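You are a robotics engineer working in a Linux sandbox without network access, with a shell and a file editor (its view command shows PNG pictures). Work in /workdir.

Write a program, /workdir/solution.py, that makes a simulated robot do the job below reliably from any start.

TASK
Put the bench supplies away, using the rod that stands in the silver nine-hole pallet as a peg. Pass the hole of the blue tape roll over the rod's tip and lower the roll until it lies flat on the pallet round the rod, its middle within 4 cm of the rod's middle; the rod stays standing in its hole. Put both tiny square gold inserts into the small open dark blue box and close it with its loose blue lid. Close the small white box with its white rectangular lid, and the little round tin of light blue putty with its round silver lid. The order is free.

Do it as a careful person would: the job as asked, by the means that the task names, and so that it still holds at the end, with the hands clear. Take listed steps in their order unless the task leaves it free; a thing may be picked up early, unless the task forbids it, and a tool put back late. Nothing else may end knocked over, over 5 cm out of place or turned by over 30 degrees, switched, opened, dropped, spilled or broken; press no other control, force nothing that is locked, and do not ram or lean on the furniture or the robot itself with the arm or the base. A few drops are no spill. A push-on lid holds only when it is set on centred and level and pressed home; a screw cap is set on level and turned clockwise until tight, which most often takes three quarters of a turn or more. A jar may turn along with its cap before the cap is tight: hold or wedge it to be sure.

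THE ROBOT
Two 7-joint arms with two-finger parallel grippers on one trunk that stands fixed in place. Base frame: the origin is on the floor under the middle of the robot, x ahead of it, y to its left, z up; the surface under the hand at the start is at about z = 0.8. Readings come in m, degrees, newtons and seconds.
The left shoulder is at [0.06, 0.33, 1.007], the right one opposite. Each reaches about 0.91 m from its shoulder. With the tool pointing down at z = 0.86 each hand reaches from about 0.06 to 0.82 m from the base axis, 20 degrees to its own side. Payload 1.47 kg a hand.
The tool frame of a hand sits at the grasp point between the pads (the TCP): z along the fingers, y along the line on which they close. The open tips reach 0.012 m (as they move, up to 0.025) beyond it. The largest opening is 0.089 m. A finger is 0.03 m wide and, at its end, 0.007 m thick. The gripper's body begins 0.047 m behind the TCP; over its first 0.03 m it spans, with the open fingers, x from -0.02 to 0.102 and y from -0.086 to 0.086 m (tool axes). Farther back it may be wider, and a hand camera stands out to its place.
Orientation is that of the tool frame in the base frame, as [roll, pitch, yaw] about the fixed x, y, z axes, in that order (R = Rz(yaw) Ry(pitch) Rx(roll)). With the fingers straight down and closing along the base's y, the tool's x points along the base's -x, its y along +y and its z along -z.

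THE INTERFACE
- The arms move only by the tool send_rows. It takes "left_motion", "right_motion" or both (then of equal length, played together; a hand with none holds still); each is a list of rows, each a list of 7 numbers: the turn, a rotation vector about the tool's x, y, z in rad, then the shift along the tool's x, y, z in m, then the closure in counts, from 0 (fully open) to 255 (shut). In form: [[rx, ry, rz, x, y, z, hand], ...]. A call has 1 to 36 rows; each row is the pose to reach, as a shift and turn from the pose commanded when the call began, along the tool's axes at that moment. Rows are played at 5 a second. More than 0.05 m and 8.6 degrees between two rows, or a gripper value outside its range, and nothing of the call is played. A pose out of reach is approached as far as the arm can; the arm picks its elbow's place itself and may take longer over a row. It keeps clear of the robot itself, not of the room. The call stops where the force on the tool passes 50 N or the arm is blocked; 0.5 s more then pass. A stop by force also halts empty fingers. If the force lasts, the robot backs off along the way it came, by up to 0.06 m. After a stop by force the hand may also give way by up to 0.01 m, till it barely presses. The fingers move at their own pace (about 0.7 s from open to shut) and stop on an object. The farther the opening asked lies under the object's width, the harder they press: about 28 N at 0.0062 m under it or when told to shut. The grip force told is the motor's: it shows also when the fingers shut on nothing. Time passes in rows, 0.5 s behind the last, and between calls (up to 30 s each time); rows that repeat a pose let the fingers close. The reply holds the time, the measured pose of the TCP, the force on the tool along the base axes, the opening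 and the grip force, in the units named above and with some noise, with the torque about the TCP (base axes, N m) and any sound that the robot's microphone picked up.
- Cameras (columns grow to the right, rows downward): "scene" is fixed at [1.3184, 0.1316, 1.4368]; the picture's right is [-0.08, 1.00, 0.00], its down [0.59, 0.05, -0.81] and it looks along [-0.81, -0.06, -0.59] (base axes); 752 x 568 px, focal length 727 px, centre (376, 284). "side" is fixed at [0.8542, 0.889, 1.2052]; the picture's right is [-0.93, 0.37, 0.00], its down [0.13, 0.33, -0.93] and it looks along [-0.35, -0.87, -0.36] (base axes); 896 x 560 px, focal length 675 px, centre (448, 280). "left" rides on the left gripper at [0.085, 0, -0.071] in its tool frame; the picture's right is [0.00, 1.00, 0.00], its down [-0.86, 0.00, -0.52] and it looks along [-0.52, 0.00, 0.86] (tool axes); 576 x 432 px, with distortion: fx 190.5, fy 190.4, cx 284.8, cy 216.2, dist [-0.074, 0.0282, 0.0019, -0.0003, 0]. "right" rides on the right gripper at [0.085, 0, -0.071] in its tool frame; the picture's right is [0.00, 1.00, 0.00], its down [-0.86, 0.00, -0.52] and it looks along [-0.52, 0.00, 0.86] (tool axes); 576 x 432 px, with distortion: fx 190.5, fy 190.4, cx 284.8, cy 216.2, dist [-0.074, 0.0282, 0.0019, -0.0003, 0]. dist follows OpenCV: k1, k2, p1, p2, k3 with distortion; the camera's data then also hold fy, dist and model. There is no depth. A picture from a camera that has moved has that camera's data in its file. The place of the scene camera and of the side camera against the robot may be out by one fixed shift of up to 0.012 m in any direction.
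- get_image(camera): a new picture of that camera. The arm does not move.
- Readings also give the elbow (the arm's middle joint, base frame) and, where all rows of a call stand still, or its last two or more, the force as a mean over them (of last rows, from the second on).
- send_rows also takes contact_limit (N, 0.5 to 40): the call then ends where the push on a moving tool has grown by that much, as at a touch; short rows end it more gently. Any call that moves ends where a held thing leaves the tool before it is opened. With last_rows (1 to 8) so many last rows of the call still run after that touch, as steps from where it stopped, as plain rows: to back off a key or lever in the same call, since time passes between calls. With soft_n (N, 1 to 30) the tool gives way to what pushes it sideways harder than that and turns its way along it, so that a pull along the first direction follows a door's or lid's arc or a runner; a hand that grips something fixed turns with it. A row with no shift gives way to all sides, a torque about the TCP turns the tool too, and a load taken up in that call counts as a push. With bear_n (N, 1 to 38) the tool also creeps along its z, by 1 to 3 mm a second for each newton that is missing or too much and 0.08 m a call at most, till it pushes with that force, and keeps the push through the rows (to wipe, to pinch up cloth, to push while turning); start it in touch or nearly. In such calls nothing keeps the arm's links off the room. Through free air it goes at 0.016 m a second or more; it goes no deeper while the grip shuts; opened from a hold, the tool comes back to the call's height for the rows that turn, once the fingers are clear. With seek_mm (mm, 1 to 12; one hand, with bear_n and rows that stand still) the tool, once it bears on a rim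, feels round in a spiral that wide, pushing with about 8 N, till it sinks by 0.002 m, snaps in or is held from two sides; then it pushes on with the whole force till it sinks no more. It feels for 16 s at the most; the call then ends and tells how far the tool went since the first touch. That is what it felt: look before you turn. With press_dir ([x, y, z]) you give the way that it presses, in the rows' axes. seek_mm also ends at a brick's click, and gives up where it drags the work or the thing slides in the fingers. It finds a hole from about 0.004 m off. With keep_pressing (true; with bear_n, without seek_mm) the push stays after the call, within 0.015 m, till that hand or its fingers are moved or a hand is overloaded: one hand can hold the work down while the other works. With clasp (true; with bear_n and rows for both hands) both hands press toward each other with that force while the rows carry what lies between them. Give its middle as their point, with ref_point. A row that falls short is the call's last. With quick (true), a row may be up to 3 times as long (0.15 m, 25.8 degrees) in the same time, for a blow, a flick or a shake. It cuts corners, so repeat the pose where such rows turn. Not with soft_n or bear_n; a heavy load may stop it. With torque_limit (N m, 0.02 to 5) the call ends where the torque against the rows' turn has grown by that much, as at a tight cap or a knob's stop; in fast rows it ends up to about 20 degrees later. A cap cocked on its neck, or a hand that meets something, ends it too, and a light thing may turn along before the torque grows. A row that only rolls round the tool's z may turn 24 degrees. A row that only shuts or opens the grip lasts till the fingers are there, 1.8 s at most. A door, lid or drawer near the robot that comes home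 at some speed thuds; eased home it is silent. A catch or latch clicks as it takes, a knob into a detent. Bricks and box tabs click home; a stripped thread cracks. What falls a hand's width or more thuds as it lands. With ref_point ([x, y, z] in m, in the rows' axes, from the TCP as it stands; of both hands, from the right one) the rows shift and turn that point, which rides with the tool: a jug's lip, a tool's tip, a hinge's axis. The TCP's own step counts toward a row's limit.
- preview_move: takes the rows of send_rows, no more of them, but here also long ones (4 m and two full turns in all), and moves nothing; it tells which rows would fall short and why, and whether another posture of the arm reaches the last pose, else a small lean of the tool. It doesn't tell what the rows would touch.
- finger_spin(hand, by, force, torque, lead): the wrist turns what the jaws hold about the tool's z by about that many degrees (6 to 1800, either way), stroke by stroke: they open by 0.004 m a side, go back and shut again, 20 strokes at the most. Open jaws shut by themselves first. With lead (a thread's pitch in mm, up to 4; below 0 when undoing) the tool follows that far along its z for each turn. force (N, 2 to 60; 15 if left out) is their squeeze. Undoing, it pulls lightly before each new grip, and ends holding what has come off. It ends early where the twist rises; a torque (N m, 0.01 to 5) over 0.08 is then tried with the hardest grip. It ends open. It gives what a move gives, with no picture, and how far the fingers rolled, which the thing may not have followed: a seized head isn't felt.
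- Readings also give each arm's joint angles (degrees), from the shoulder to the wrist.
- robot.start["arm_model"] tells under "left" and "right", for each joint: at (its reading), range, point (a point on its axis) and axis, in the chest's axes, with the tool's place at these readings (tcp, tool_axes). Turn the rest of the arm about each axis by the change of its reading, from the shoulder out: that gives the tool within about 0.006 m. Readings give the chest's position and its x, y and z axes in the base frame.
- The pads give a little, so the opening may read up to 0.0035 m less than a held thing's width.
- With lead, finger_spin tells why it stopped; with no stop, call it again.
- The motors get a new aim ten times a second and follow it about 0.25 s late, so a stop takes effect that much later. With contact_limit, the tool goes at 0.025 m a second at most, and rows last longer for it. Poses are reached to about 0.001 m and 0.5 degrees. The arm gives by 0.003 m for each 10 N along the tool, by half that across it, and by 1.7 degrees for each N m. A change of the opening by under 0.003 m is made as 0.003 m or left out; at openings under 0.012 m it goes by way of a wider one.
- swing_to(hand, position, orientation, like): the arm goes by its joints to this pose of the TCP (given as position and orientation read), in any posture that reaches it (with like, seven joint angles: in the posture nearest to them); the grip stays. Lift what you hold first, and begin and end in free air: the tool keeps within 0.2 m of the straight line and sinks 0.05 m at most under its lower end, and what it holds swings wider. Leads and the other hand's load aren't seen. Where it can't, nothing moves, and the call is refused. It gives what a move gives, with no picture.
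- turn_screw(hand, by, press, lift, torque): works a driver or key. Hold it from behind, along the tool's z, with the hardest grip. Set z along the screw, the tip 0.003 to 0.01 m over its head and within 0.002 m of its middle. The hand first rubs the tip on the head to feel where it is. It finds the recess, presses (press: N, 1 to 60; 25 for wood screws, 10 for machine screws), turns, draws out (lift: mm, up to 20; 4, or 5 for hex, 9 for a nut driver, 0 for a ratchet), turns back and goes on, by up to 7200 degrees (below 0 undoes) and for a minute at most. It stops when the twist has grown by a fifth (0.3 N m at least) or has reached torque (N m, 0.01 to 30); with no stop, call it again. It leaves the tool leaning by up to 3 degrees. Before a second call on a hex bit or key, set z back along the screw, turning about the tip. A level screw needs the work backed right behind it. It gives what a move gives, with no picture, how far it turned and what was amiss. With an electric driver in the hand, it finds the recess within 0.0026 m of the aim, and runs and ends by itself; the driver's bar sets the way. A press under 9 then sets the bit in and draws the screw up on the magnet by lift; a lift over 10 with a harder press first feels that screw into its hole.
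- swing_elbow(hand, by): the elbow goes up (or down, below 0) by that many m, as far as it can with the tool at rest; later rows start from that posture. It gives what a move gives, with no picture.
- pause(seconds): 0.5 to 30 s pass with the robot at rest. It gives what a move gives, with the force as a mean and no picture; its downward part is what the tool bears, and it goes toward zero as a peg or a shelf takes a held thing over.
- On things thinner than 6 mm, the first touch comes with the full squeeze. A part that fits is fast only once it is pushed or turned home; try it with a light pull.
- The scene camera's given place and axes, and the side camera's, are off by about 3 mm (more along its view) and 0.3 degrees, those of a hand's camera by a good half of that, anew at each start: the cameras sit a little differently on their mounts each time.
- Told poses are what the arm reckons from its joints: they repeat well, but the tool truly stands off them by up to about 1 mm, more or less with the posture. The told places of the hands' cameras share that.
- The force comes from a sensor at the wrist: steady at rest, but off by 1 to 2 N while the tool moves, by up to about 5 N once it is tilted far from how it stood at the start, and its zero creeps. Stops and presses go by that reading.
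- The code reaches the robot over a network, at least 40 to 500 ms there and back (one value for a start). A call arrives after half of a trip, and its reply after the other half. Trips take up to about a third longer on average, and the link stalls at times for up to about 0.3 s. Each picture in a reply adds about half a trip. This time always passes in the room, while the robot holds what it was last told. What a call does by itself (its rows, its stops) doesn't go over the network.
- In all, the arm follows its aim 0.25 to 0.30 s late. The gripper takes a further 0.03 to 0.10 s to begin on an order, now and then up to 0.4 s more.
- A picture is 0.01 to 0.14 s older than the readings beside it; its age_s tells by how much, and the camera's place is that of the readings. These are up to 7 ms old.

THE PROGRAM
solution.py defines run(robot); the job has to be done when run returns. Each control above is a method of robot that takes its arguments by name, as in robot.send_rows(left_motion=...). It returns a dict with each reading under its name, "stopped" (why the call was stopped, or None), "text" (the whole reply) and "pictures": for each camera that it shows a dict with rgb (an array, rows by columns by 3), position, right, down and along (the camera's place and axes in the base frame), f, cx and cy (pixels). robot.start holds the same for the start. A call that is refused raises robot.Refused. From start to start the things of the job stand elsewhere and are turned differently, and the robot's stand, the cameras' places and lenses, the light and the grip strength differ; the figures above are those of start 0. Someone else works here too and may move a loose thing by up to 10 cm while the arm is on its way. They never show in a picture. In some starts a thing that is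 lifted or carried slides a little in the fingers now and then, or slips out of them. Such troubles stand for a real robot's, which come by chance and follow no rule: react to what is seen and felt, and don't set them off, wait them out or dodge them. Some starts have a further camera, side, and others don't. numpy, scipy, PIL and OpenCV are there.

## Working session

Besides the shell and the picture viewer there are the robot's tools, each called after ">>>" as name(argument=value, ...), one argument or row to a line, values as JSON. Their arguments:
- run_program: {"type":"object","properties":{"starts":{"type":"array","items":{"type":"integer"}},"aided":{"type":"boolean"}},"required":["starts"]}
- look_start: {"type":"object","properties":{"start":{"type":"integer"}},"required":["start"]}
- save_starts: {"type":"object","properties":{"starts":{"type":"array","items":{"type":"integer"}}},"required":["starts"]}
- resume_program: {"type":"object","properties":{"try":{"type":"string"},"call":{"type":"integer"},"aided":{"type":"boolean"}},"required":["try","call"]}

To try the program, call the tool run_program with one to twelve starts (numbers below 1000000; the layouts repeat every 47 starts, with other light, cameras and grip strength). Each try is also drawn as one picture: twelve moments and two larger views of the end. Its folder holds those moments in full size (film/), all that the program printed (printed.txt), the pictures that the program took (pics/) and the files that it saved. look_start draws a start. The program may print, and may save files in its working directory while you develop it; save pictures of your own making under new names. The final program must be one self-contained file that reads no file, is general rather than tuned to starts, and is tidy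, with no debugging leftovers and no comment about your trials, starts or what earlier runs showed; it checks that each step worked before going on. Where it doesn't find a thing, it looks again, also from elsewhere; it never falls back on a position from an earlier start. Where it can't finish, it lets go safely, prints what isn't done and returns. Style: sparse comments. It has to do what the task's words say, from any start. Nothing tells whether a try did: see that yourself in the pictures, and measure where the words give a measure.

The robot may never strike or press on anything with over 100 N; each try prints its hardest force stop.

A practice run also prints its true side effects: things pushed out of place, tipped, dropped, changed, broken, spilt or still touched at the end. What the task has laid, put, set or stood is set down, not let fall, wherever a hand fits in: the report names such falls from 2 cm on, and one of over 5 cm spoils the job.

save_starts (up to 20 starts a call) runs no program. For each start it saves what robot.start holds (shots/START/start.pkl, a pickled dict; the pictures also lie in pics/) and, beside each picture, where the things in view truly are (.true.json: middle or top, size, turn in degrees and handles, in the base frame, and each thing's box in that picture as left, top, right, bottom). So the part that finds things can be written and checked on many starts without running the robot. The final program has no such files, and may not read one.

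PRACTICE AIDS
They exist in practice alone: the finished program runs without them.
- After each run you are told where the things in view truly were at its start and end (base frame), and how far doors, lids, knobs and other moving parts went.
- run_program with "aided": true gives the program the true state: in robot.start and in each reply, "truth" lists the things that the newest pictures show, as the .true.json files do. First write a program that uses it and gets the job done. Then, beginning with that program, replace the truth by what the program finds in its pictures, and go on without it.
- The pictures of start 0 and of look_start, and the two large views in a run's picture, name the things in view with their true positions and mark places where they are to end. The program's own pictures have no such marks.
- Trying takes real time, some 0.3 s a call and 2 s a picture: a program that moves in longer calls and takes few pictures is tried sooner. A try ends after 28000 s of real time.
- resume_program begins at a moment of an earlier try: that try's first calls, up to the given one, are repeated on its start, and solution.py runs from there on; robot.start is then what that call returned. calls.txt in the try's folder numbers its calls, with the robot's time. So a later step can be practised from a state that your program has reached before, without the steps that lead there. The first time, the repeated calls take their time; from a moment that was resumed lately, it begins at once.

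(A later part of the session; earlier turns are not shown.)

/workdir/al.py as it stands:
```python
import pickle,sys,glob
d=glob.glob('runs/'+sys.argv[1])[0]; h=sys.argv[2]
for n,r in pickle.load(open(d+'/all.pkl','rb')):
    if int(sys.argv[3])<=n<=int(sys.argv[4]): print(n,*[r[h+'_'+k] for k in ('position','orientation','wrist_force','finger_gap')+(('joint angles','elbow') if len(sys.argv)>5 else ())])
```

View /workdir/runs/010_start6/film.png

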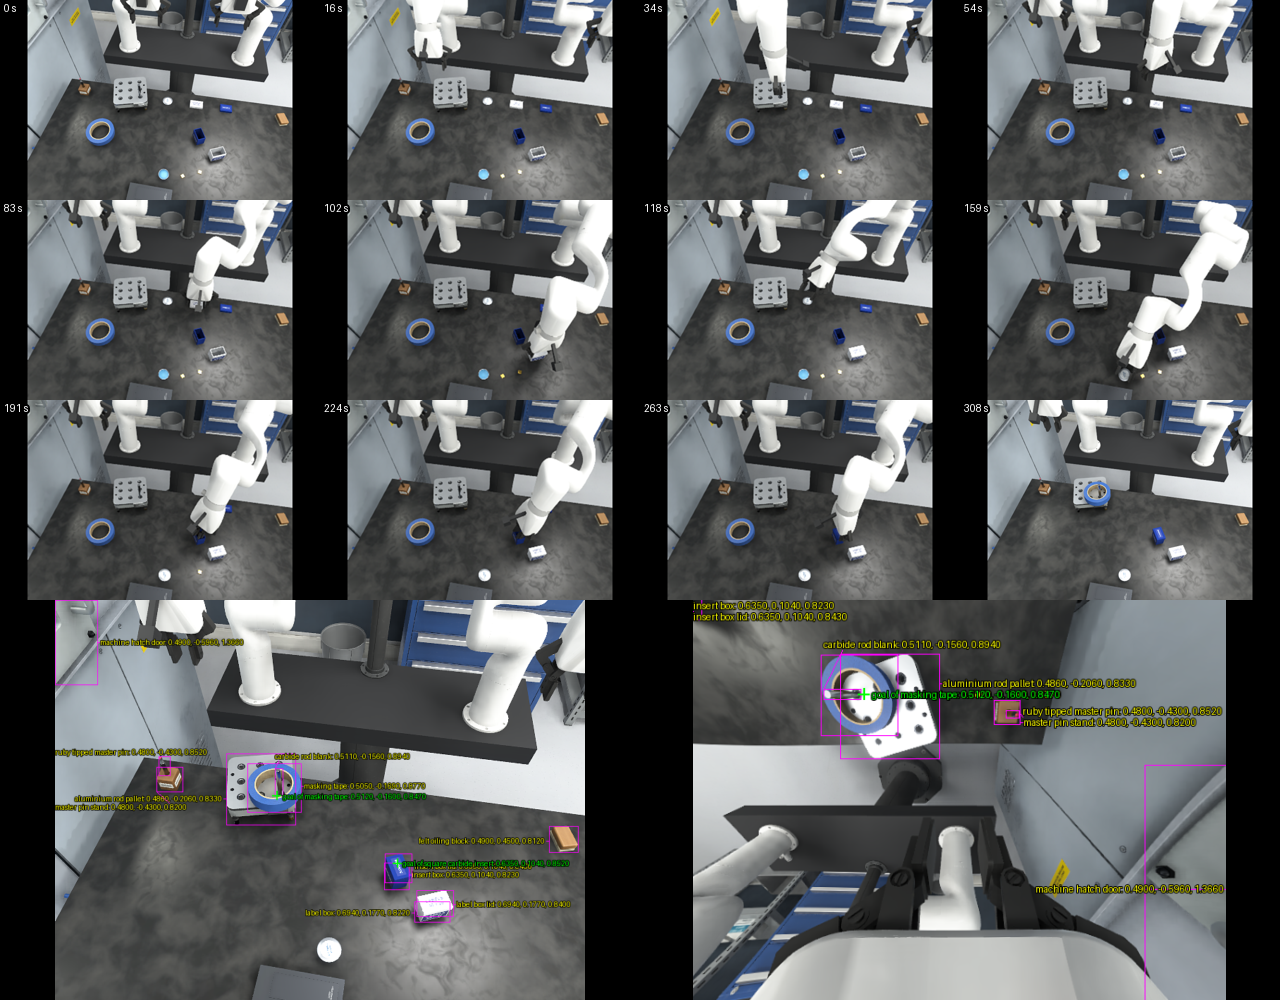

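>>> run_program(
  starts=[2,5,7,10,11,14,15,17],
  aided=true,
)

```text
start 2: the program ran to its end; ended at 304 s after 177 calls; force stops 0; side effects: none; picture: runs/011_start2/film.png
truly, at the start (base frame, m): masking tape middle [0.757, 0.09, 0.812], turned 16.0 degrees; aluminium rod pallet middle [0.766, -0.182, 0.833], turned -173.0 degrees; square carbide insert middle [0.77, 0.235, 0.802], turned 97.0 degrees; insert box middle [0.634, 0.088, 0.823], turned -67.0 degrees; square carbide insert middle [0.674, -0.035, 0.802], turned 23.0 degrees; label box middle [0.603, -0.038, 0.822], turned -149.0 degrees; putty tin middle [0.58, -0.228, 0.806], turned -163.0 degrees; insert box lid middle [0.47, 0.26, 0.806], turned 180.0 degrees; label box lid middle [0.47, 0.13, 0.806], turned 180.0 degrees; putty tin lid middle [0.47, 0.0, 0.803], turned 180.0 degrees; felt oiling block middle [0.49, 0.45, 0.812], turned -165.0 degrees; ruby tipped master pin middle [0.48, -0.43, 0.852], turned 180.0 degrees; master pin stand middle [0.48, -0.43, 0.82], turned 180.0 degrees
truly, at the end (base frame, m): masking tape middle [0.788, -0.15, 0.877], turned 17.0 degrees; aluminium rod pallet middle [0.766, -0.182, 0.833], turned -173.0 degrees; square carbide insert middle [0.642, 0.091, 0.804], turned -109.0 degrees; insert box middle [0.635, 0.088, 0.823], turned -68.0 degrees; square carbide insert middle [0.626, 0.083, 0.804], turned 23.0 degrees; label box middle [0.604, -0.039, 0.822], turned -149.0 degrees; putty tin middle [0.582, -0.228, 0.806], turned -162.0 degrees; ruby tipped master pin middle [0.48, -0.43, 0.852], turned 180.0 degrees; master pin stand middle [0.48, -0.43, 0.82], turned 180.0 degrees; machine hatch door middle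 [0.49, -0.596, 1.366], slid to 0.0 (shut 0.0, open 0.37); felt oiling block middle [0.49, 0.45, 0.812], turned -165.0 degrees; putty tin lid middle [0.582, -0.228, 0.81], turned 156.0 degrees; rubber stamp middle [0.5, 0.6, 0.839], turned -100.0 degrees; insert box lid middle [0.635, 0.088, 0.843], turned 112.0 degrees
truly, parts that move: machine hatch door slides from 0 (shut) to 370 (open) mm: 0 at the start, 0 to 0 on the way, 0 at the end
All is put away.

start 5: the program ran to its end; ended at 329 s after 194 calls; force stops 0; side effects: none; picture: runs/011_start5/film.png
truly, at the start (base frame, m): masking tape middle [0.753, -0.134, 0.812], turned 111.0 degrees; aluminium rod pallet middle [0.567, -0.152, 0.833], turned 15.0 degrees; square carbide insert middle [0.58, 0.188, 0.802], turned 74.0 degrees; insert box middle [0.516, 0.192, 0.823], turned -9.0 degrees; square carbide insert middle [0.568, 0.225, 0.802], turned -24.0 degrees; label box middle [0.696, 0.297, 0.822], turned 170.0 degrees; putty tin middle [0.513, 0.016, 0.806], turned -168.0 degrees; felt oiling block middle [0.44, 0.45, 0.812], turned -165.0 degrees; machine hatch door middle [0.44, -0.595, 1.366], slid to 0.0 (shut 0.0, open 0.37); rubber stamp middle [0.45, 0.6, 0.839], turned -100.0 degrees; insert box lid middle [0.42, 0.331, 0.806], turned -180.0 degrees; bench brush middle [0.667, 0.547, 0.822], turned -160.0 degrees; ruby tipped master pin middle [0.43, -0.43, 0.852], turned -180.0 degrees; label box lid middle [0.42, 0.201, 0.806], turned -180.0 degrees; master pin stand middle [0.43, -0.43, 0.82], turned -180.0 degrees; ink pad lid middle [0.465, 0.727, 0.803], turned to 180.0 degrees (shut 0.0, open 180.0)
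truly, at the end (base frame, m): masking tape middle [0.536, -0.187, 0.877], turned 71.0 degrees; aluminium rod pallet middle [0.567, -0.152, 0.833], turned 15.0 degrees; square carbide insert middle [0.527, 0.192, 0.808], turned 79.0 degrees; insert box middle [0.517, 0.19, 0.823], turned -8.0 degrees; square carbide insert middle [0.521, 0.204, 0.804], turned -20.0 degrees; label box middle [0.705, 0.295, 0.822], turned 168.0 degrees; putty tin middle [0.514, 0.015, 0.806], turned -165.0 degrees; carbide rod blank middle [0.542, -0.202, 0.894], turned 15.0 degrees; ruby tipped master pin middle [0.43, -0.43, 0.852], turned -180.0 degrees; master pin stand middle [0.43, -0.43, 0.82], turned -180.0 degrees; insert box lid middle [0.517, 0.19, 0.843], turned 172.0 degrees; machine hatch door middle [0.44, -0.595, 1.366], slid to 0.0 (shut 0.0, open 0.37); felt oiling block middle [0.44, 0.45, 0.812], turned -165.0 degrees; label box lid middle [0.705, 0.295, 0.84], turned 168.0 degrees; rubber stamp middle [0.45, 0.6, 0.839], turned -100.0 degrees; bench brush middle [0.667, 0.547, 0.822], turned -160.0 degrees
truly, parts that move: machine hatch door slides from 0 (shut) to 370 (open) mm: 0 at the start, 0 to 0 on the way, 0 at the end; ink pad lid turns from 0 (shut) to 180 (open) degrees: 180 at the start, 180 to 180 on the way, 180 at the end; station power selector turns from 0 (shut) to 60 (open) degrees: 60 at the start, 60 to 60 on the way, 60 at the end; demagnetiser lid turns from 0 (shut) to 105 (open) degrees: -0 at the start, -0 to -0 on the way, -0 at the end
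All is put away.

start 7: the program ran to its end; ended at 439 s after 262 calls; force stops 0; side effects: none; picture: runs/011_start7/film.png
truly, at the start (base frame, m): masking tape middle [0.615, 0.003, 0.812], turned 7.0 degrees; aluminium rod pallet middle [0.527, -0.267, 0.833], turned -165.0 degrees; square carbide insert middle [0.777, 0.184, 0.802], turned 14.0 degrees; insert box middle [0.644, 0.225, 0.823], turned 121.0 degrees; square carbide insert middle [0.504, 0.087, 0.802], turned 89.0 degrees; label box middle [0.475, 0.265, 0.822], turned 6.0 degrees; putty tin middle [0.384, -0.115, 0.806], turned -128.0 degrees; machine hatch door middle [0.44, -0.596, 1.366], slid to 0.0 (shut 0.0, open 0.37); insert box lid middle [0.42, 0.271, 0.806], turned 180.0 degrees; label box lid middle [0.42, 0.141, 0.806], turned 180.0 degrees; felt oiling block middle [0.44, 0.45, 0.812], turned -165.0 degrees; ruby tipped master pin middle [0.43, -0.43, 0.852], turned 180.0 degrees; master pin stand middle [0.43, -0.43, 0.82], turned 180.0 degrees; putty tin lid middle [0.42, 0.011, 0.803], turned 180.0 degrees; rubber stamp middle [0.45, 0.6, 0.839], turned -100.0 degrees; carbide rod blank middle [0.552, -0.216, 0.894], turned -165.0 degrees
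truly, at the end (base frame, m): masking tape middle [0.537, -0.216, 0.877], turned -13.0 degrees; aluminium rod pallet middle [0.527, -0.267, 0.833], turned -165.0 degrees; square carbide insert middle [0.638, 0.23, 0.808], turned 122.0 degrees; insert box middle [0.644, 0.22, 0.823], turned 120.0 degrees; square carbide insert middle [0.644, 0.22, 0.804], turned 29.0 degrees; label box middle [0.476, 0.264, 0.822], turned 6.0 degrees; putty tin middle [0.386, -0.114, 0.806], turned -130.0 degrees; carbide rod blank middle [0.552, -0.216, 0.894], turned -165.0 degrees; label box lid middle [0.476, 0.264, 0.84], turned -174.0 degrees; ruby tipped master pin middle [0.43, -0.43, 0.852], turned 180.0 degrees; master pin stand middle [0.43, -0.43, 0.82], turned 180.0 degrees; felt oiling block middle [0.44, 0.45, 0.812], turned -165.0 degrees; machine hatch door middle [0.44, -0.596, 1.366], slid to -0.0 (shut 0.0, open 0.37); insert box lid middle [0.644, 0.22, 0.843], turned 120.0 degrees; putty tin lid middle [0.386, -0.114, 0.81], turned 175.0 degrees; rubber stamp middle [0.45, 0.6, 0.839], turned -100.0 degrees
truly, parts that move: machine hatch door slides from 0 (shut) to 370 (open) mm: 0 at the start, 0 to 0 on the way, -0 at the end
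tin lid: the tin lid has shifted in the fingers
tin lid: the tin lid has shifted in the fingers
tin lid: the tin lid has shifted in the fingers
tin lid: the tin lid has shifted in the fingers
All is put away.

start 10: the program ran to its end; ended at 252 s after 169 calls; force stops 0; side effects: none; picture: runs/011_start10/film.png
truly, at the start (base frame, m): masking tape middle [0.515, -0.443, 0.812], turned 25.0 degrees; aluminium rod pallet middle [0.245, -0.64, 0.833], turned -15.0 degrees; square carbide insert middle [0.759, -0.474, 0.802], turned -149.0 degrees; insert box middle [0.564, -0.269, 0.823], turned 63.0 degrees; square carbide insert middle [0.612, -0.38, 0.802], turned 125.0 degrees; label box middle [0.677, -0.366, 0.822], turned 48.0 degrees; putty tin middle [0.441, -0.359, 0.806], turned -94.0 degrees; insert box lid middle [0.528, -0.136, 0.806], turned 135.0 degrees; felt oiling block middle [0.629, -0.064, 0.812], turned 150.0 degrees; putty tin lid middle [0.344, -0.32, 0.803], turned 135.0 degrees; label box lid middle [0.436, -0.228, 0.806], turned 135.0 degrees; rubber stamp middle [0.742, 0.035, 0.839], turned -145.0 degrees; carbide rod blank middle [0.198, -0.67, 0.894], turned -15.0 degrees
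truly, at the end (base frame, m): masking tape middle [0.213, -0.664, 0.877], turned -71.0 degrees; aluminium rod pallet middle [0.245, -0.64, 0.833], turned -15.0 degrees; square carbide insert middle [0.561, -0.268, 0.808], turned 122.0 degrees; insert box middle [0.566, -0.269, 0.823], turned 63.0 degrees; square carbide insert middle [0.552, -0.255, 0.808], turned -49.0 degrees; label box middle [0.679, -0.366, 0.822], turned 48.0 degrees; putty tin middle [0.442, -0.359, 0.806], turned -95.0 degrees; putty tin lid middle [0.442, -0.359, 0.81], turned 135.0 degrees; insert box lid middle [0.566, -0.269, 0.843], turned 63.0 degrees; label box lid middle [0.679, -0.366, 0.84], turned 48.0 degrees
All is put away.

start 11: the program ran to its end; ended at 483 s after 242 calls; force stops 0; side effects: pressed on gauge door with the arm or base; picture: runs/011_start11/film.png
truly, at the start (base frame, m): masking tape middle [0.698, -0.109, 0.812], turned 33.0 degrees; aluminium rod pallet middle [0.741, -0.311, 0.833], turned -85.0 degrees; square carbide insert middle [0.797, 0.299, 0.802], turned -17.0 degrees; insert box middle [0.695, 0.134, 0.823], turned -80.0 degrees; square carbide insert middle [0.712, 0.201, 0.802], turned -146.0 degrees; label box middle [0.538, 0.133, 0.822], turned -19.0 degrees; putty tin middle [0.472, -0.068, 0.806], turned 50.0 degrees; putty tin lid middle [0.42, -0.088, 0.803], turned 180.0 degrees; insert box lid middle [0.42, 0.172, 0.806], turned 180.0 degrees; label box lid middle [0.42, 0.042, 0.806], turned 180.0 degrees; ruby tipped master pin middle [0.43, -0.38, 0.852], turned 180.0 degrees; master pin stand middle [0.43, -0.38, 0.82], turned 180.0 degrees; carbide rod blank middle [0.696, -0.278, 0.894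], turned -85.0 degrees
truly, at the end (base frame, m): masking tape middle [0.702, -0.29, 0.877], turned 49.0 degrees; aluminium rod pallet middle [0.741, -0.311, 0.833], turned -85.0 degrees; square carbide insert middle [0.682, 0.14, 0.808], turned -168.0 degrees; insert box middle [0.696, 0.133, 0.823], turned -80.0 degrees; square carbide insert middle [0.693, 0.127, 0.804], turned 25.0 degrees; label box middle [0.536, 0.128, 0.822], turned -19.0 degrees; putty tin middle [0.474, -0.067, 0.806], turned 51.0 degrees; ruby tipped master pin middle [0.43, -0.38, 0.852], turned 180.0 degrees; machine hatch door middle [0.44, -0.546, 1.366], slid to 0.0 (shut 0.0, open 0.37); master pin stand middle [0.43, -0.38, 0.82], turned 180.0 degrees; felt oiling block middle [0.44, 0.5, 0.812], turned -165.0 degrees; carbide rod blank middle [0.696, -0.278, 0.894], turned -85.0 degrees; label box lid middle [0.536, 0.128, 0.84], turned 161.0 degrees; measuring spindle middle [0.4, -0.72, 1.124], turned to 0.0 degrees (shut 0.0, open 360.0); putty tin lid middle [0.474, -0.067, 0.81], turned 175.0 degrees; insert box lid middle [0.696, 0.133, 0.843], turned -80.0 degrees
truly, parts that move: machine hatch door slides from 0 (shut) to 370 (open) mm: 0 at the start, 0 to 0 on the way, 0 at the end; measuring spindle turns from 0 (shut) to 360 (open) degrees: 0 at the start, 0 to 0 on the way, 0 at the end; spare key turns from 0 (shut) to 360 (open) degrees: 0 at the start, 0 to 0 on the way, 0 at the end; log-in key turns from 0 (shut) to 90 (open) degrees: 90 at the start, 90 to 90 on the way, 90 at the end; station power selector turns from 0 (shut) to 60 (open) degrees: 60 at the start, 60 to 60 on the way, 60 at the end; demagnetiser lid turns from 0 (shut) to 105 (open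) degrees: -0 at the start, -0 to -0 on the way, -0 at the end; reset button slides from 0 (shut) to 4 (open) mm: -0 at the start, -0 to -0 on the way, -0 at the end; machine emergency stop slides from 0 (shut) to 6 (open) mm: 0 at the start, 0 to 0 on the way, 0 at the end
second insert: the second insert is not between the fingers
tape roll: the right arm did not get there
tape roll: the right arm did not get there
tape roll: the right arm did not get there
All is put away.

start 14: the program ran to its end; ended at 284 s after 173 calls; force stops 0; side effects: none; picture: runs/011_start14/film.png
truly, at the start (base frame, m): masking tape middle [0.759, 0.076, 0.812], turned 63.0 degrees; aluminium rod pallet middle [0.617, -0.307, 0.833], turned -146.0 degrees; square carbide insert middle [0.846, 0.241, 0.802], turned 65.0 degrees; insert box middle [0.537, 0.317, 0.823], turned -160.0 degrees; square carbide insert middle [0.609, 0.086, 0.802], turned -41.0 degrees; label box middle [0.615, 0.279, 0.822], turned 155.0 degrees; putty tin middle [0.637, 0.011, 0.806], turned 122.0 degrees; felt oiling block middle [0.49, 0.45, 0.812], turned -165.0 degrees; insert box lid middle [0.47, 0.263, 0.806], turned 180.0 degrees; rubber stamp middle [0.5, 0.6, 0.839], turned -100.0 degrees; bench brush middle [0.717, 0.547, 0.822], turned -160.0 degrees; putty tin lid middle [0.47, 0.003, 0.803], turned 180.0 degrees; label box lid middle [0.47, 0.133, 0.806], turned 180.0 degrees; carbide rod blank middle [0.625, -0.251, 0.894], turned -146.0 degrees; ink pad lid middle [0.515, 0.727, 0.803], turned to 180.0 degrees (shut 0.0, open 180.0)
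truly, at the end (base frame, m): masking tape middle [0.611, -0.258, 0.877], turned 42.0 degrees; aluminium rod pallet middle [0.617, -0.307, 0.833], turned -146.0 degrees; square carbide insert middle [0.532, 0.313, 0.804], turned 109.0 degrees; insert box middle [0.538, 0.317, 0.823], turned -160.0 degrees; square carbide insert middle [0.544, 0.319, 0.804], turned 20.0 degrees; label box middle [0.616, 0.278, 0.822], turned 155.0 degrees; putty tin middle [0.644, 0.011, 0.806], turned 127.0 degrees; ruby tipped master pin middle [0.48, -0.43, 0.852], turned 180.0 degrees; insert box lid middle [0.538, 0.317, 0.843], turned -160.0 degrees; carbide rod blank middle [0.625, -0.251, 0.894], turned -146.0 degrees; master pin stand middle [0.48, -0.43, 0.82], turned 180.0 degrees; machine hatch door middle [0.49, -0.596, 1.366], slid to 0.0 (shut 0.0, open 0.37); felt oiling block middle [0.49, 0.45, 0.812], turned -165.0 degrees; label box lid middle [0.616, 0.278, 0.84], turned 155.0 degrees; chuck jaw middle [0.45, -0.757, 1.145], slid to -0.0 (shut 0.0, open 0.003); measuring spindle middle [0.45, -0.77, 1.124], turned to 0.0 degrees (shut 0.0, open 360.0)
truly, parts that move: ink pad lid turns from 0 (shut) to 180 (open) degrees: 180 at the start, 180 to 180 on the way, 180 at the end; machine hatch door slides from 0 (shut) to 370 (open) mm: 0 at the start, 0 to 0 on the way, 0 at the end; chuck jaw slides from 0 (shut) to 3 (open) mm: -0 at the start, -0 to -0 on the way, -0 at the end; station power selector turns from 0 (shut) to 60 (open) degrees: 60 at the start, 60 to 60 on the way, 60 at the end; spare key turns from 0 (shut) to 360 (open) degrees: 0 at the start, 0 to 0 on the way, 0 at the end; measuring spindle turns from 0 (shut) to 360 (open) degrees: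 0 at the start, 0 to 0 on the way, 0 at the end
All is put away.

start 15: the program ran to its end; ended at 543 s after 310 calls; force stops 0; side effects: none; picture: runs/011_start15/film.png
truly, at the start (base frame, m): masking tape middle [0.601, -0.106, 0.812], turned 87.0 degrees; aluminium rod pallet middle [0.748, -0.395, 0.833], turned -61.0 degrees; square carbide insert middle [0.797, 0.112, 0.802], turned -3.0 degrees; insert box middle [0.665, 0.22, 0.823], turned 119.0 degrees; square carbide insert middle [0.736, 0.225, 0.802], turned -90.0 degrees; label box middle [0.51, 0.029, 0.822], turned 38.0 degrees; putty tin middle [0.484, -0.199, 0.806], turned 112.0 degrees; insert box lid middle [0.42, 0.129, 0.806], turned 180.0 degrees; putty tin lid middle [0.42, -0.131, 0.803], turned 180.0 degrees; label box lid middle [0.42, -0.001, 0.806], turned 180.0 degrees; felt oiling block middle [0.44, 0.45, 0.812], turned -165.0 degrees; ruby tipped master pin middle [0.43, -0.43, 0.852], turned 180.0 degrees
truly, at the end (base frame, m): masking tape middle [0.638, -0.25, 0.812], turned 48.0 degrees; aluminium rod pallet middle [0.748, -0.395, 0.833], turned -61.0 degrees; square carbide insert middle [0.662, 0.219, 0.804], turned 124.0 degrees; insert box middle [0.668, 0.215, 0.823], turned 119.0 degrees; square carbide insert middle [0.663, 0.218, 0.809], turned -95.0 degrees; label box middle [0.511, 0.028, 0.822], turned 38.0 degrees; putty tin middle [0.486, -0.198, 0.806], turned 112.0 degrees; ruby tipped master pin middle [0.43, -0.43, 0.852], turned 180.0 degrees; master pin stand middle [0.43, -0.43, 0.82], turned 180.0 degrees; machine hatch door middle [0.44, -0.596, 1.366], slid to 0.0 (shut 0.0, open 0.37); felt oiling block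 middle [0.44, 0.45, 0.812], turned -165.0 degrees; putty tin lid middle [0.486, -0.198, 0.81], turned -175.0 degrees; carbide rod blank middle [0.693, -0.383, 0.894], turned -61.0 degrees; insert box lid middle [0.668, 0.215, 0.843], turned 119.0 degrees; chuck jaw middle [0.4, -0.757, 1.145], slid to -0.0 (shut 0.0, open 0.003); label box lid middle [0.511, 0.028, 0.84], turned -142.0 degrees
truly, parts that move: machine hatch door slides from 0 (shut) to 370 (open) mm: 0 at the start, 0 to 0 on the way, 0 at the end; chuck jaw slides from 0 (shut) to 3 (open) mm: -0 at the start, -0 to -0 on the way, -0 at the end; measuring spindle turns from 0 (shut) to 360 (open) degrees: 0 at the start, 0 to 0 on the way, 0 at the end; demagnetiser lid turns from 0 (shut) to 105 (open) degrees: -0 at the start, -0 to -0 on the way, -0 at the end; spare key turns from 0 (shut) to 360 (open) degrees: 0 at the start, 0 to 0 on the way, 0 at the end; log-in key turns from 0 (shut) to 90 (open) degrees: 90 at the start, 90 to 90 on the way, 90 at the end; machine emergency stop slides from 0 (shut) to 6 (open) mm: 0 at the start, 0 to 0 on the way, 0 at the end; measure start button slides from 0 (shut) to 3 (open) mm: -0 at the start, -0 to -0 on the way, -0 at the end
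tape roll: the right arm did not get there
tape roll: the right arm did not get there
tape roll: it slipped from the fingers
tape roll: the right arm did not get there
tape roll: the right arm did not get there
tape roll: the right arm did not get there
tape roll: the right arm did not get there
tape roll: the right arm did not get there
tape roll: the right arm did not get there
Not done: tape roll

start 17: the program ran to its end; ended at 283 s after 169 calls; force stops 0; side effects: none; picture: runs/011_start17/film.png
truly, at the start (base frame, m): masking tape middle [0.669, -0.014, 0.812], turned -70.0 degrees; aluminium rod pallet middle [0.694, -0.184, 0.833], turned 0.0 degrees; square carbide insert middle [0.663, 0.117, 0.802], turned 38.0 degrees; insert box middle [0.746, 0.126, 0.823], turned -96.0 degrees; square carbide insert middle [0.834, 0.166, 0.802], turned 56.0 degrees; label box middle [0.596, 0.097, 0.822], turned 107.0 degrees; putty tin middle [0.796, 0.006, 0.806], turned -92.0 degrees; insert box lid middle [0.47, 0.238, 0.806], turned 180.0 degrees; label box lid middle [0.47, 0.108, 0.806], turned 180.0 degrees; felt oiling block middle [0.49, 0.4, 0.812], turned -165.0 degrees; putty tin lid middle [0.47, -0.022, 0.803], turned 180.0 degrees; carbide rod blank middle [0.657, -0.226, 0.894], turned 0.0 degrees; rubber stamp middle [0.5, 0.55, 0.839], turned -100.0 degrees; ruby tipped master pin middle [0.48, -0.48, 0.852], turned 180.0 degrees
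truly, at the end (base frame, m): masking tape middle [0.655, -0.209, 0.877], turned -89.0 degrees; aluminium rod pallet middle [0.694, -0.184, 0.833], turned 0.0 degrees; square carbide insert middle [0.748, 0.125, 0.804], turned -1.0 degrees; insert box middle [0.747, 0.126, 0.823], turned -96.0 degrees; square carbide insert middle [0.743, 0.127, 0.809], turned 79.0 degrees; label box middle [0.597, 0.095, 0.822], turned 107.0 degrees; putty tin middle [0.798, 0.005, 0.806], turned -92.0 degrees; ruby tipped master pin middle [0.48, -0.48, 0.852], turned 180.0 degrees; felt oiling block middle [0.49, 0.4, 0.812], turned -165.0 degrees; carbide rod blank middle [0.657, -0.226, 0.894], turned 0.0 degrees; master pin stand middle [0.48, -0.48, 0.82], turned 180.0 degrees; machine hatch door middle [0.49, -0.646, 1.366], slid to 0.0 (shut 0.0, open 0.37); label box lid middle [0.597, 0.095, 0.84], turned 107.0 degrees; bench brush middle [0.717, 0.497, 0.822], turned -160.0 degrees
truly, parts that move: machine hatch door slides from 0 (shut) to 370 (open) mm: 0 at the start, 0 to 0 on the way, 0 at the end; station power selector turns from 0 (shut) to 60 (open) degrees: 60 at the start, 60 to 60 on the way, 60 at the end
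All is put away.
```

```bash
cd /workdir && for s in 11 15; do echo == $s; sed -n '/DONE blue lid/,$p' runs/011_start$s/notes.txt | cut -c1-330 | head -24; done
```

```text
== 11
162 313.1 DONE blue lid
167 325.3 grasp tape roll right [.7090 -.1531 .8339 20.0 24.0] .0208 [-.0043 -.0455 .0216]
171 332.1    close .9948 [.0001 -.0001 -.0001]
172 336.4    touch .0001
174 340.0    gap .0209 mount [-.0015 .0002 -.0019 .0032 .0040 -.0057]
175 343.8   >> send_rows {}  {'the right forearm leant on something, up to 22 N': ''}
176 344.9   >> send_rows {}  {'the right forearm leant on something, up to 40 N': '', 'hardest press of base, trunk or arm so far': '40 N'}
177 346.5   >> pause {}  {'the right forearm leant on something, up to 40 N': '', 'hardest press of base, trunk or arm so far': '40 N'}
178 346.5 place pallet [.7202 -.3325 .9033 40.0 24.2] held [-.0033 -.0459 .0220] .8168
178 346.5    err load [.0003 .0007 .0003] box [-.0028 -.0032 .0039] tilt 0 .3730
179 348.4   >> send_rows {} stopped in row 1 (right hand): the arm was blocked; the commanded pose is now the measured one {'the right forearm leant on something, up to 40 N': '', 'hardest press of base, trunk or arm so far': '40 N', 'stops so far': 1}
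179 348.4 PRINT tape roll: the right arm did not get there
180 351.7   >> send_rows {}  {'the right forearm leant on something, up to 15 N': '', 'hardest press of base, trunk or arm so far': '40 N', 'stops so far': 1}
181 355.1   >> send_rows {}  {'hardest press of base, trunk or arm so far': '40 N', 'stops so far': 1}
182 358.1   >> send_rows {} stopped in row 10 (right hand): the force on the tool changed by as much as was asked; the commanded pose now lies on the row's line, as far along as  {'hardest press of base, trunk or arm so far': '40 N', 'stops so far': 1}
183 359.8   >> send_rows {}  {'hardest press of base, trunk or arm so far': '40 N', 'stops so far': 1}
184 361.7   >> send_rows {}  {'hardest press of base, trunk or arm so far': '40 N', 'stops so far': 1}
185 363.1   >> send_rows {}  {'hardest press of base, trunk or arm so far': '40 N', 'stops so far': 1}
186 364.7   >> send_rows {}  {'hardest press of base, trunk or arm so far': '40 N', 'stops so far': 1}
187 366.2   >> pause {}  {'hardest press of base, trunk or arm so far': '40 N', 'stops so far': 1}
188 366.2 grasp tape roll right [.6520 -.1987 .8341 .0000 24.0] .0208 [-.0043 -.0455 .0216]
189 368.7   >> send_rows {}  {'hardest press of base, trunk or arm so far': '40 N', 'stops so far': 1}
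190 371.5   >> send_rows {}  {'hardest press of base, trunk or arm so far': '40 N', 'stops so far': 1}
191 373.0   >> pause {}  {'hardest press of base, trunk or arm so far': '40 N', 'stops so far': 1}
== 15
149 251.6 DONE blue lid
154 262.8 grasp tape roll right [.6115 -.1507 .8337 20.0 24.0] .0208 [-.0043 -.0455 .0216]
158 268.3    close .9864 [-.0000 .0000 -.0001]
159 272.1    touch .0003
161 274.8    gap .0213 mount [-.0004 .0003 -.0018 .0022 -.0032 -.0026]
162 279.9   >> send_rows {} stopped in row 18 (right hand): the arm was blocked; the commanded pose is now the measured one {'the right forearm leant on something, up to 39 N': '', 'hardest press of base, trunk or arm so far': '36 N', 'stops so far': 1}
162 279.9 PRINT tape roll: the right arm did not get there
163 282.8   >> send_rows {}  {'hardest press of base, trunk or arm so far': '36 N', 'stops so far': 1}
164 285.8   >> send_rows {}  {'hardest press of base, trunk or arm so far': '36 N', 'stops so far': 1}
165 288.4   >> send_rows {} stopped in row 9 (right hand): the force on the tool changed by as much as was asked; the commanded pose now lies on the row's line, as far along as t {'hardest press of base, trunk or arm so far': '36 N', 'stops so far': 1}
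166 289.7   >> send_rows {}  {'hardest press of base, trunk or arm so far': '36 N', 'stops so far': 1}
167 291.2   >> send_rows {}  {'hardest press of base, trunk or arm so far': '36 N', 'stops so far': 1}
168 292.4   >> send_rows {}  {'hardest press of base, trunk or arm so far': '36 N', 'stops so far': 1}
169 294.3   >> send_rows {}  {'hardest press of base, trunk or arm so far': '36 N', 'stops so far': 1}
170 295.6   >> pause {}  {'hardest press of base, trunk or arm so far': '36 N', 'stops so far': 1}
171 295.6 grasp tape roll right [.6279 -.3103 .8337 .0000 24.0] .0208 [-.0043 -.0455 .0216]
172 297.4   >> send_rows {}  {'hardest press of base, trunk or arm so far': '36 N', 'stops so far': 1}
173 299.9   >> send_rows {}  {'hardest press of base, trunk or arm so far': '36 N', 'stops so far': 1}
174 301.1   >> pause {}  {'hardest press of base, trunk or arm so far': '36 N', 'stops so far': 1}
175 301.1    close .9862 [-.0002 .0003 -.0001]
176 304.7   >> send_rows {} stopped in row 13 (right hand): the force on the tool changed by as much as was asked; the commanded pose now lies on the row's line, as far along as  {'hardest press of base, trunk or arm so far': '36 N', 'stops so far': 1}
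176 304.7    touch .0002
177 306.1   >> send_rows {}  {'hardest press of base, trunk or arm so far': '36 N', 'stops so far': 1}
178 307.4   >> send_rows {}  {'hardest press of base, trunk or arm so far': '36 N', 'stops so far': 1}
```

```bash
cd /workdir && for s in 2 5 7 10 11 14 15 17; do echo == $s; sed '/DONE blue lid/,$d' runs/011_start$s/notes.txt | grep -E '>>|PRINT|moved|unseen|refit|refound|missed|lid sunk|gold|end cpu|MISSING' | sed -E "s/stopped in row.*one//; s/the (left|right) tool went since the first touch/went/" | cut -c1-170; done
```

```text
== 2
 56  98.5 lid sunk .0083
 79 139.7 lid sunk .0011
 80 143.2   >> send_rows {'bear_n': 14, 'seek_mm': 3}  {'went': [0.0, 0.0, -0.0045]}
 96 165.7    refit .6878 .0007 -> .6878 [.0007 .0006 -.0009] [.0000 .2303 -.0000]
100 171.6    refit .7769 .0007 -> .7897 [.0009 .0006 -.0007] [.0000 -2.6 .0000]
105 177.2 gold .2750
121 204.8    refit .8022 .0008 -> .8166 [.0040 .0007 -.0039] [.0000 .3604 -.0000]
125 210.4    refit .7966 .0007 -> .7882 [.0024 .0005 -.0020] [.0000 .8157 -.0000]
130 217.0 gold .5525
146 245.2 lid sunk .0080
== 5
 56  94.0 lid sunk .0004
 57 111.2   >> send_rows {'bear_n': 14, 'seek_mm': 3}  {'went': [-0.0022, -0.0017, -0.0026]}
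 62 115.6 moved white box .0114
 67 122.2 lid sunk .0017
 68 135.6   >> send_rows {'bear_n': 14, 'seek_mm': 3}  {'went': [-0.0021, 0.0023, -0.0089]}
 87 161.1 lid sunk .0004
 88 163.7   >> send_rows {'bear_n': 14, 'seek_mm': 3}  {'went': [-0.0003, -0.0001, -0.0038]}
 94 171.0 moved first insert .0546
118 196.2 gold .0950
140 220.2 gold .3325
156 241.8 lid sunk -.0002
157 259.0   >> send_rows {'bear_n': 14, 'seek_mm': 3}  {'went': [-0.0007, 0.0008, -0.0011]}
165 268.2 lid sunk -.0001
166 282.6   >> send_rows {'bear_n': 14, 'seek_mm': 3}  {'went': [0.0002, -0.0009, -0.0096]}
== 7
 56 103.3 lid sunk -.0000
 57 105.8   >> send_rows {'bear_n': 14, 'seek_mm': 3}  {'went': [0.0002, -0.0001, -0.0006]}
 75 133.6    refit .5490 .0010 -> .5554 [-.0002 -.0008 .0008] [.0000 .3992 -.0000]
 75 133.6 PRINT tin lid: the tin lid has shifted in the fingers
 94 162.0    refit .5197 .0007 -> .5260 [-.0006 -.0007 .0008] [.0000 .4557 -.0000]
 94 162.0 PRINT tin lid: the tin lid has shifted in the fingers
113 191.2    refit .5403 .0017 -> .5412 [-.0009 -.0010 -.0005] [.0000 1.015 -.0000]
113 191.2 PRINT tin lid: the tin lid has shifted in the fingers
143 237.8 gold .2675
165 268.5 gold .3250
181 293.2 lid sunk -.0015
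182 310.5   >> send_rows {'bear_n': 14, 'seek_mm': 3}  {'went': [0.0005, -0.0025, -0.0006]}
192 324.0 lid sunk .0080
== 10
 12  18.7   >> swing_elbow {}  {'right hand out of reach, approached as far as the arm can': 'row 1'}
 31  39.4   >> swing_elbow {}  {'right hand out of reach, approached as far as the arm can': 'row 1'}
 47  76.5    refit .9980 .0016 -> 1.000 [.0012 .0002 .0006] [.0000 -.8730 -.0000]
 50  83.2 lid sunk .0088
 71 112.6 lid sunk .0001
 72 115.5   >> send_rows {'bear_n': 14, 'seek_mm': 3}  {'went': [0.0005, 0.0001, -0.0061]}
 88 135.8    refit .9323 .0019 -> .9373 [.0011 .0008 .0007] [.0000 .2609 -.0000]
 97 146.1 gold .0475
110 165.3    refit .8136 .0007 -> .8259 [.0015 .0002 -.0009] [.0000 -3.0 -.0000]
114 170.7    refit .7901 .0002 -> .7959 [.0017 .0000 -.0020] [.0000 -2.0 -.0000]
119 175.8 gold .2150
132 194.2    refit .9958 .0017 -> .9985 [.0004 .0004 .0017] [.0000 -1.286 -.0000]
135 201.0 lid sunk .0087
== 11
 56 115.6 lid sunk .0006
 57 124.7   >> send_rows {'bear_n': 14, 'seek_mm': 3}  {'went': [-0.0038, -0.0037, -0.0092]}
 78 164.4 lid sunk -.0007
 79 167.4   >> send_rows {'bear_n': 14, 'seek_mm': 3}  {'went': [0.0004, 0.0004, -0.0041]}
106 214.2 gold .2300
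113 226.3 PRINT second insert: the second insert is not between the fingers
117 231.8 moved second insert .0658
141 271.3 gold .3450
154 296.2    refit .9813 .0017 -> .9879 [-.0008 .0008 .0031] [-.0000 -.2438 -.0000]
157 304.9 lid sunk .0089
== 14
 56  98.3 lid sunk .0092
 77 128.5 lid sunk .0016
 78 145.9   >> send_rows {'bear_n': 14, 'seek_mm': 3}  {'went': [0.0038, 0.0018, -0.0004]}
101 175.7    refit .8101 .0007 -> .8202 [-.0003 .0005 -.0003] [-.0000 -3.2 .0000]
106 181.1 gold .2475
119 201.8    refit .6291 .0004 -> .6265 [.0030 .0003 -.0026] [-.0000 1.101 .0000]
123 207.0    refit .5904 .0006 -> .5951 [-.0001 -.0003 -.0004] [-.0000 .6750 .0000]
128 212.3 gold .4025
144 234.1 lid sunk .0001
145 236.6   >> send_rows {'bear_n': 14, 'seek_mm': 3}  {'went': [0.0, 0.0003, -0.0094]}
== 15
 56  97.9 lid sunk .0007
 57 100.3   >> send_rows {'bear_n': 14, 'seek_mm': 3}  {'went': [-0.0001, 0.0, -0.0008]}
 78 134.4 lid sunk .0010
 79 137.1   >> send_rows {'bear_n': 14, 'seek_mm': 3}  {'went': [0.0002, 0.0, -0.0047]}
102 173.4    refit .7780 .0007 -> .7779 [.0031 .0003 -.0025] [-.0000 -2.0 .0000]
107 180.1 gold .2550
129 209.1 gold .3425
145 236.1 lid sunk -.0004
146 247.9   >> send_rows {'bear_n': 14, 'seek_mm': 3}  {'went': [0.0022, -0.0037, -0.0098]}
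== 17
 56 100.8 lid sunk -.0002
 57 105.6   >> send_rows {'bear_n': 14, 'seek_mm': 3}  {'went': [-0.0003, -0.0019, -0.0092]}
 76 136.9 lid sunk .0034
 94 164.6    refit .8160 .0010 -> .9642 [-.0024 -.0005 .0019] [-.0000 -17.2 .0000]
103 175.8 gold .2625
116 194.0    refit .6705 .0026 -> .6725 [.0009 -.0001 .0019] [-.0000 .2307 .0000]
120 199.8    refit .9231 .0025 -> .9250 [.0020 -.0003 .0007] [-.0000 1.123 -.0000]
125 205.4 gold .3825
141 234.3 lid sunk .0080
```

```bash
cd /workdir && python3 al.py 011_start11 right 173 181 j; python3 al.py 011_start15 right 160 164 j; ls runs/011_start15/film runs/011_start11/film; grep -E 'PRINT|place|grasp|leant' runs/011_start15/notes.txt | sed -n '11,60p' | cut -c1-150 | sed -E 's/stopped in row.*one//'
```

```text
173 [0.7086, -0.1533, 0.8337] [179.9, -24.1, 20.1] [0.0, 0.2, -0.4] 0.0364 [8.9, 34.4, 6.6, 101.5, -3.4, 20.3, -3.6] [0.265, -0.2919, 1.219]
174 [0.7087, -0.1532, 0.8336] [179.9, -24.1, 20.1] [-0.3, 0.1, -0.3] 0.0209 [8.9, 34.5, 6.6, 101.5, -3.5, 20.3, -3.6] [0.265, -0.2919, 1.219]
175 [0.6894, -0.3526, 0.9967] [-179.8, -23.9, 40.2] [-0.2, 0.3, -1.3] 0.0209 [-18.8, 18.8, 13.4, 94.8, 16.8, 51.6, -55.7] [0.1989, -0.3642, 1.268]
176 [0.6893, -0.353, 0.9966] [-179.8, -23.9, 40.6] [-0.2, 0.2, -1.1] 0.0209 [-19.0, 18.9, 13.5, 94.7, 17.0, 51.8, -56.2] [0.1989, -0.3652, 1.2679]
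177 [0.6892, -0.353, 0.9966] [-179.8, -23.9, 40.6] [-0.2, 0.4, -1.2] 0.0209 [-19.0, 18.9, 13.5, 94.7, 17.0, 51.8, -56.2] [0.1989, -0.3652, 1.2679]
179 [0.6967, -0.3532, 1.0023] [179.6, -24.1, 40.1] [-0.3, 0.3, -1.1] 0.0209 [-18.2, 19.7, 13.2, 92.9, 16.1, 51.8, -54.7] [0.2029, -0.365, 1.2659]
180 [0.6526, -0.2005, 0.8941] [-180.0, -24.3, -0.4] [-0.1, 0.3, -1.1] 0.0209 [7.6, 17.5, 5.5, 116.0, -17.6, 23.7, 27.7] [0.196, -0.3071, 1.2711]
181 [0.6505, -0.2, 0.8434] [179.8, -24.2, 0.1] [-0.1, 0.5, -1.1] 0.0209 [9.5, 22.8, 2.8, 117.7, -21.3, 16.9, 31.0] [0.219, -0.3011, 1.2569]
160 [0.6124, -0.1508, 0.8339] [-179.9, -23.7, 20.1] [-0.4, 0.4, 1.3] 0.0365 [9.2, 20.4, 8.2, 124.4, -5.8, 11.8, 1.5] [0.2081, -0.298, 1.2628]
161 [0.6123, -0.1506, 0.8338] [180.0, -23.7, 19.6] [-0.5, 0.6, 1.3] 0.0213 [10.0, 20.4, 7.4, 124.4, -6.2, 11.8, 2.6] [0.2069, -0.2972, 1.2631]
162 [0.7104, -0.4246, 1.0047] [179.3, -24.5, 58.2] [0.1, 0.0, 0.0] 0.0213 [-22.7, 30.9, 10.0, 73.8, 19.4, 68.6, -78.6] [0.243, -0.3968, 1.232]
163 [0.6261, -0.3098, 0.8948] [-180.0, -24.0, -0.1] [-0.3, 0.4, 0.3] 0.0213 [-2.2, 10.6, 4.2, 126.1, -4.6, 19.4, 5.9] [0.1663, -0.33, 1.285]
164 [0.6262, -0.31, 0.8439] [-180.0, -23.9, 0.0] [-0.4, 0.4, 0.0] 0.0213 [-1.1, 16.8, 2.7, 127.5, -6.7, 11.9, 7.7] [0.1951, -0.3301, 1.2719]
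runs/011_start11/film:
00_0s.png
01_19s.png
02_43s.png
03_63s.png
04_101s.png
05_132s.png
06_167s.png
07_211s.png
08_265s.png
09_313s.png
10_391s.png
11_483s.png

runs/011_start15/film:
00_0s.png
01_23s.png
02_49s.png
03_87s.png
04_110s.png
05_137s.png
06_176s.png
07_219s.png
08_280s.png
09_367s.png
10_458s.png
11_543s.png
154 262.8 grasp tape roll right [.6115 -.1507 .8337 20.0 24.0] .0208 [-.0043 -.0455 .0216]
162 279.9   >> send_rows {}  {'the right forearm leant 
162 279.9 PRINT tape roll: the right arm did not get there
171 295.6 grasp tape roll right [.6279 -.3103 .8337 .0000 24.0] .0208 [-.0043 -.0455 .0216]
179 311.8   >> send_rows {}  {'the right forearm leant 
179 311.8 PRINT tape roll: the right arm did not get there
188 327.4 grasp tape roll right [.6285 -.2970 .8338 .0000 24.0] .0208 [-.0043 -.0455 .0216]
196 340.7 PRINT tape roll: it slipped from the fingers
209 358.5 grasp tape roll right [.6354 -.3087 .8339 .0000 24.0] .0208 [-.0043 -.0455 .0216]
217 373.9   >> send_rows {}  {'the right forearm leant 
217 373.9 PRINT tape roll: the right arm did not get there
226 388.7 grasp tape roll right [.6295 -.2976 .8336 .0000 24.0] .0208 [-.0043 -.0455 .0216]
234 404.1   >> send_rows {}  {'the right forearm leant 
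234 404.1 PRINT tape roll: the right arm did not get there
235 407.2   >> send_rows {}  {'the right forearm leant on something, up to 15 N': '', 'hardest press of base, trunk or arm so far': '36 N', 'stops so 
243 418.7 grasp tape roll right [.6292 -.2955 .8336 .0000 24.0] .0208 [-.0043 -.0455 .0216]
251 434.2   >> send_rows {}  {'the right forearm leant 
251 434.2 PRINT tape roll: the right arm did not get there
252 437.2   >> send_rows {}  {'the right forearm leant on something, up to 5 N': '', 'hardest press of base, trunk or arm so far': '36 N', 'stops so f
260 449.1 grasp tape roll right [.6295 -.2959 .8337 .0000 24.0] .0208 [-.0043 -.0455 .0216]
268 464.2   >> send_rows {}  {'the right forearm leant 
268 464.2 PRINT tape roll: the right arm did not get there
277 480.0 grasp tape roll right [.6315 -.2985 .8335 .0000 24.0] .0208 [-.0043 -.0455 .0216]
285 495.0   >> send_rows {}  {'the right forearm leant 
285 495.0 PRINT tape roll: the right arm did not get there
286 498.0   >> send_rows {}  {'the right forearm leant on something, up to 6 N': '', 'hardest press of base, trunk or arm so far': '36 N', 'stops so f
294 510.5 grasp tape roll right [.6304 -.2986 .8336 .0000 24.0] .0208 [-.0043 -.0455 .0216]
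302 526.4   >> send_rows {}  {'the right forearm leant 
302 526.4 PRINT tape roll: the right arm did not get there
303 529.5   >> send_rows {}  {'the right forearm leant on something, up to 10 N': '', 'hardest press of base, trunk or arm so far': '36 N', 'stops so 
310 542.6 PRINT Not done: tape roll
```

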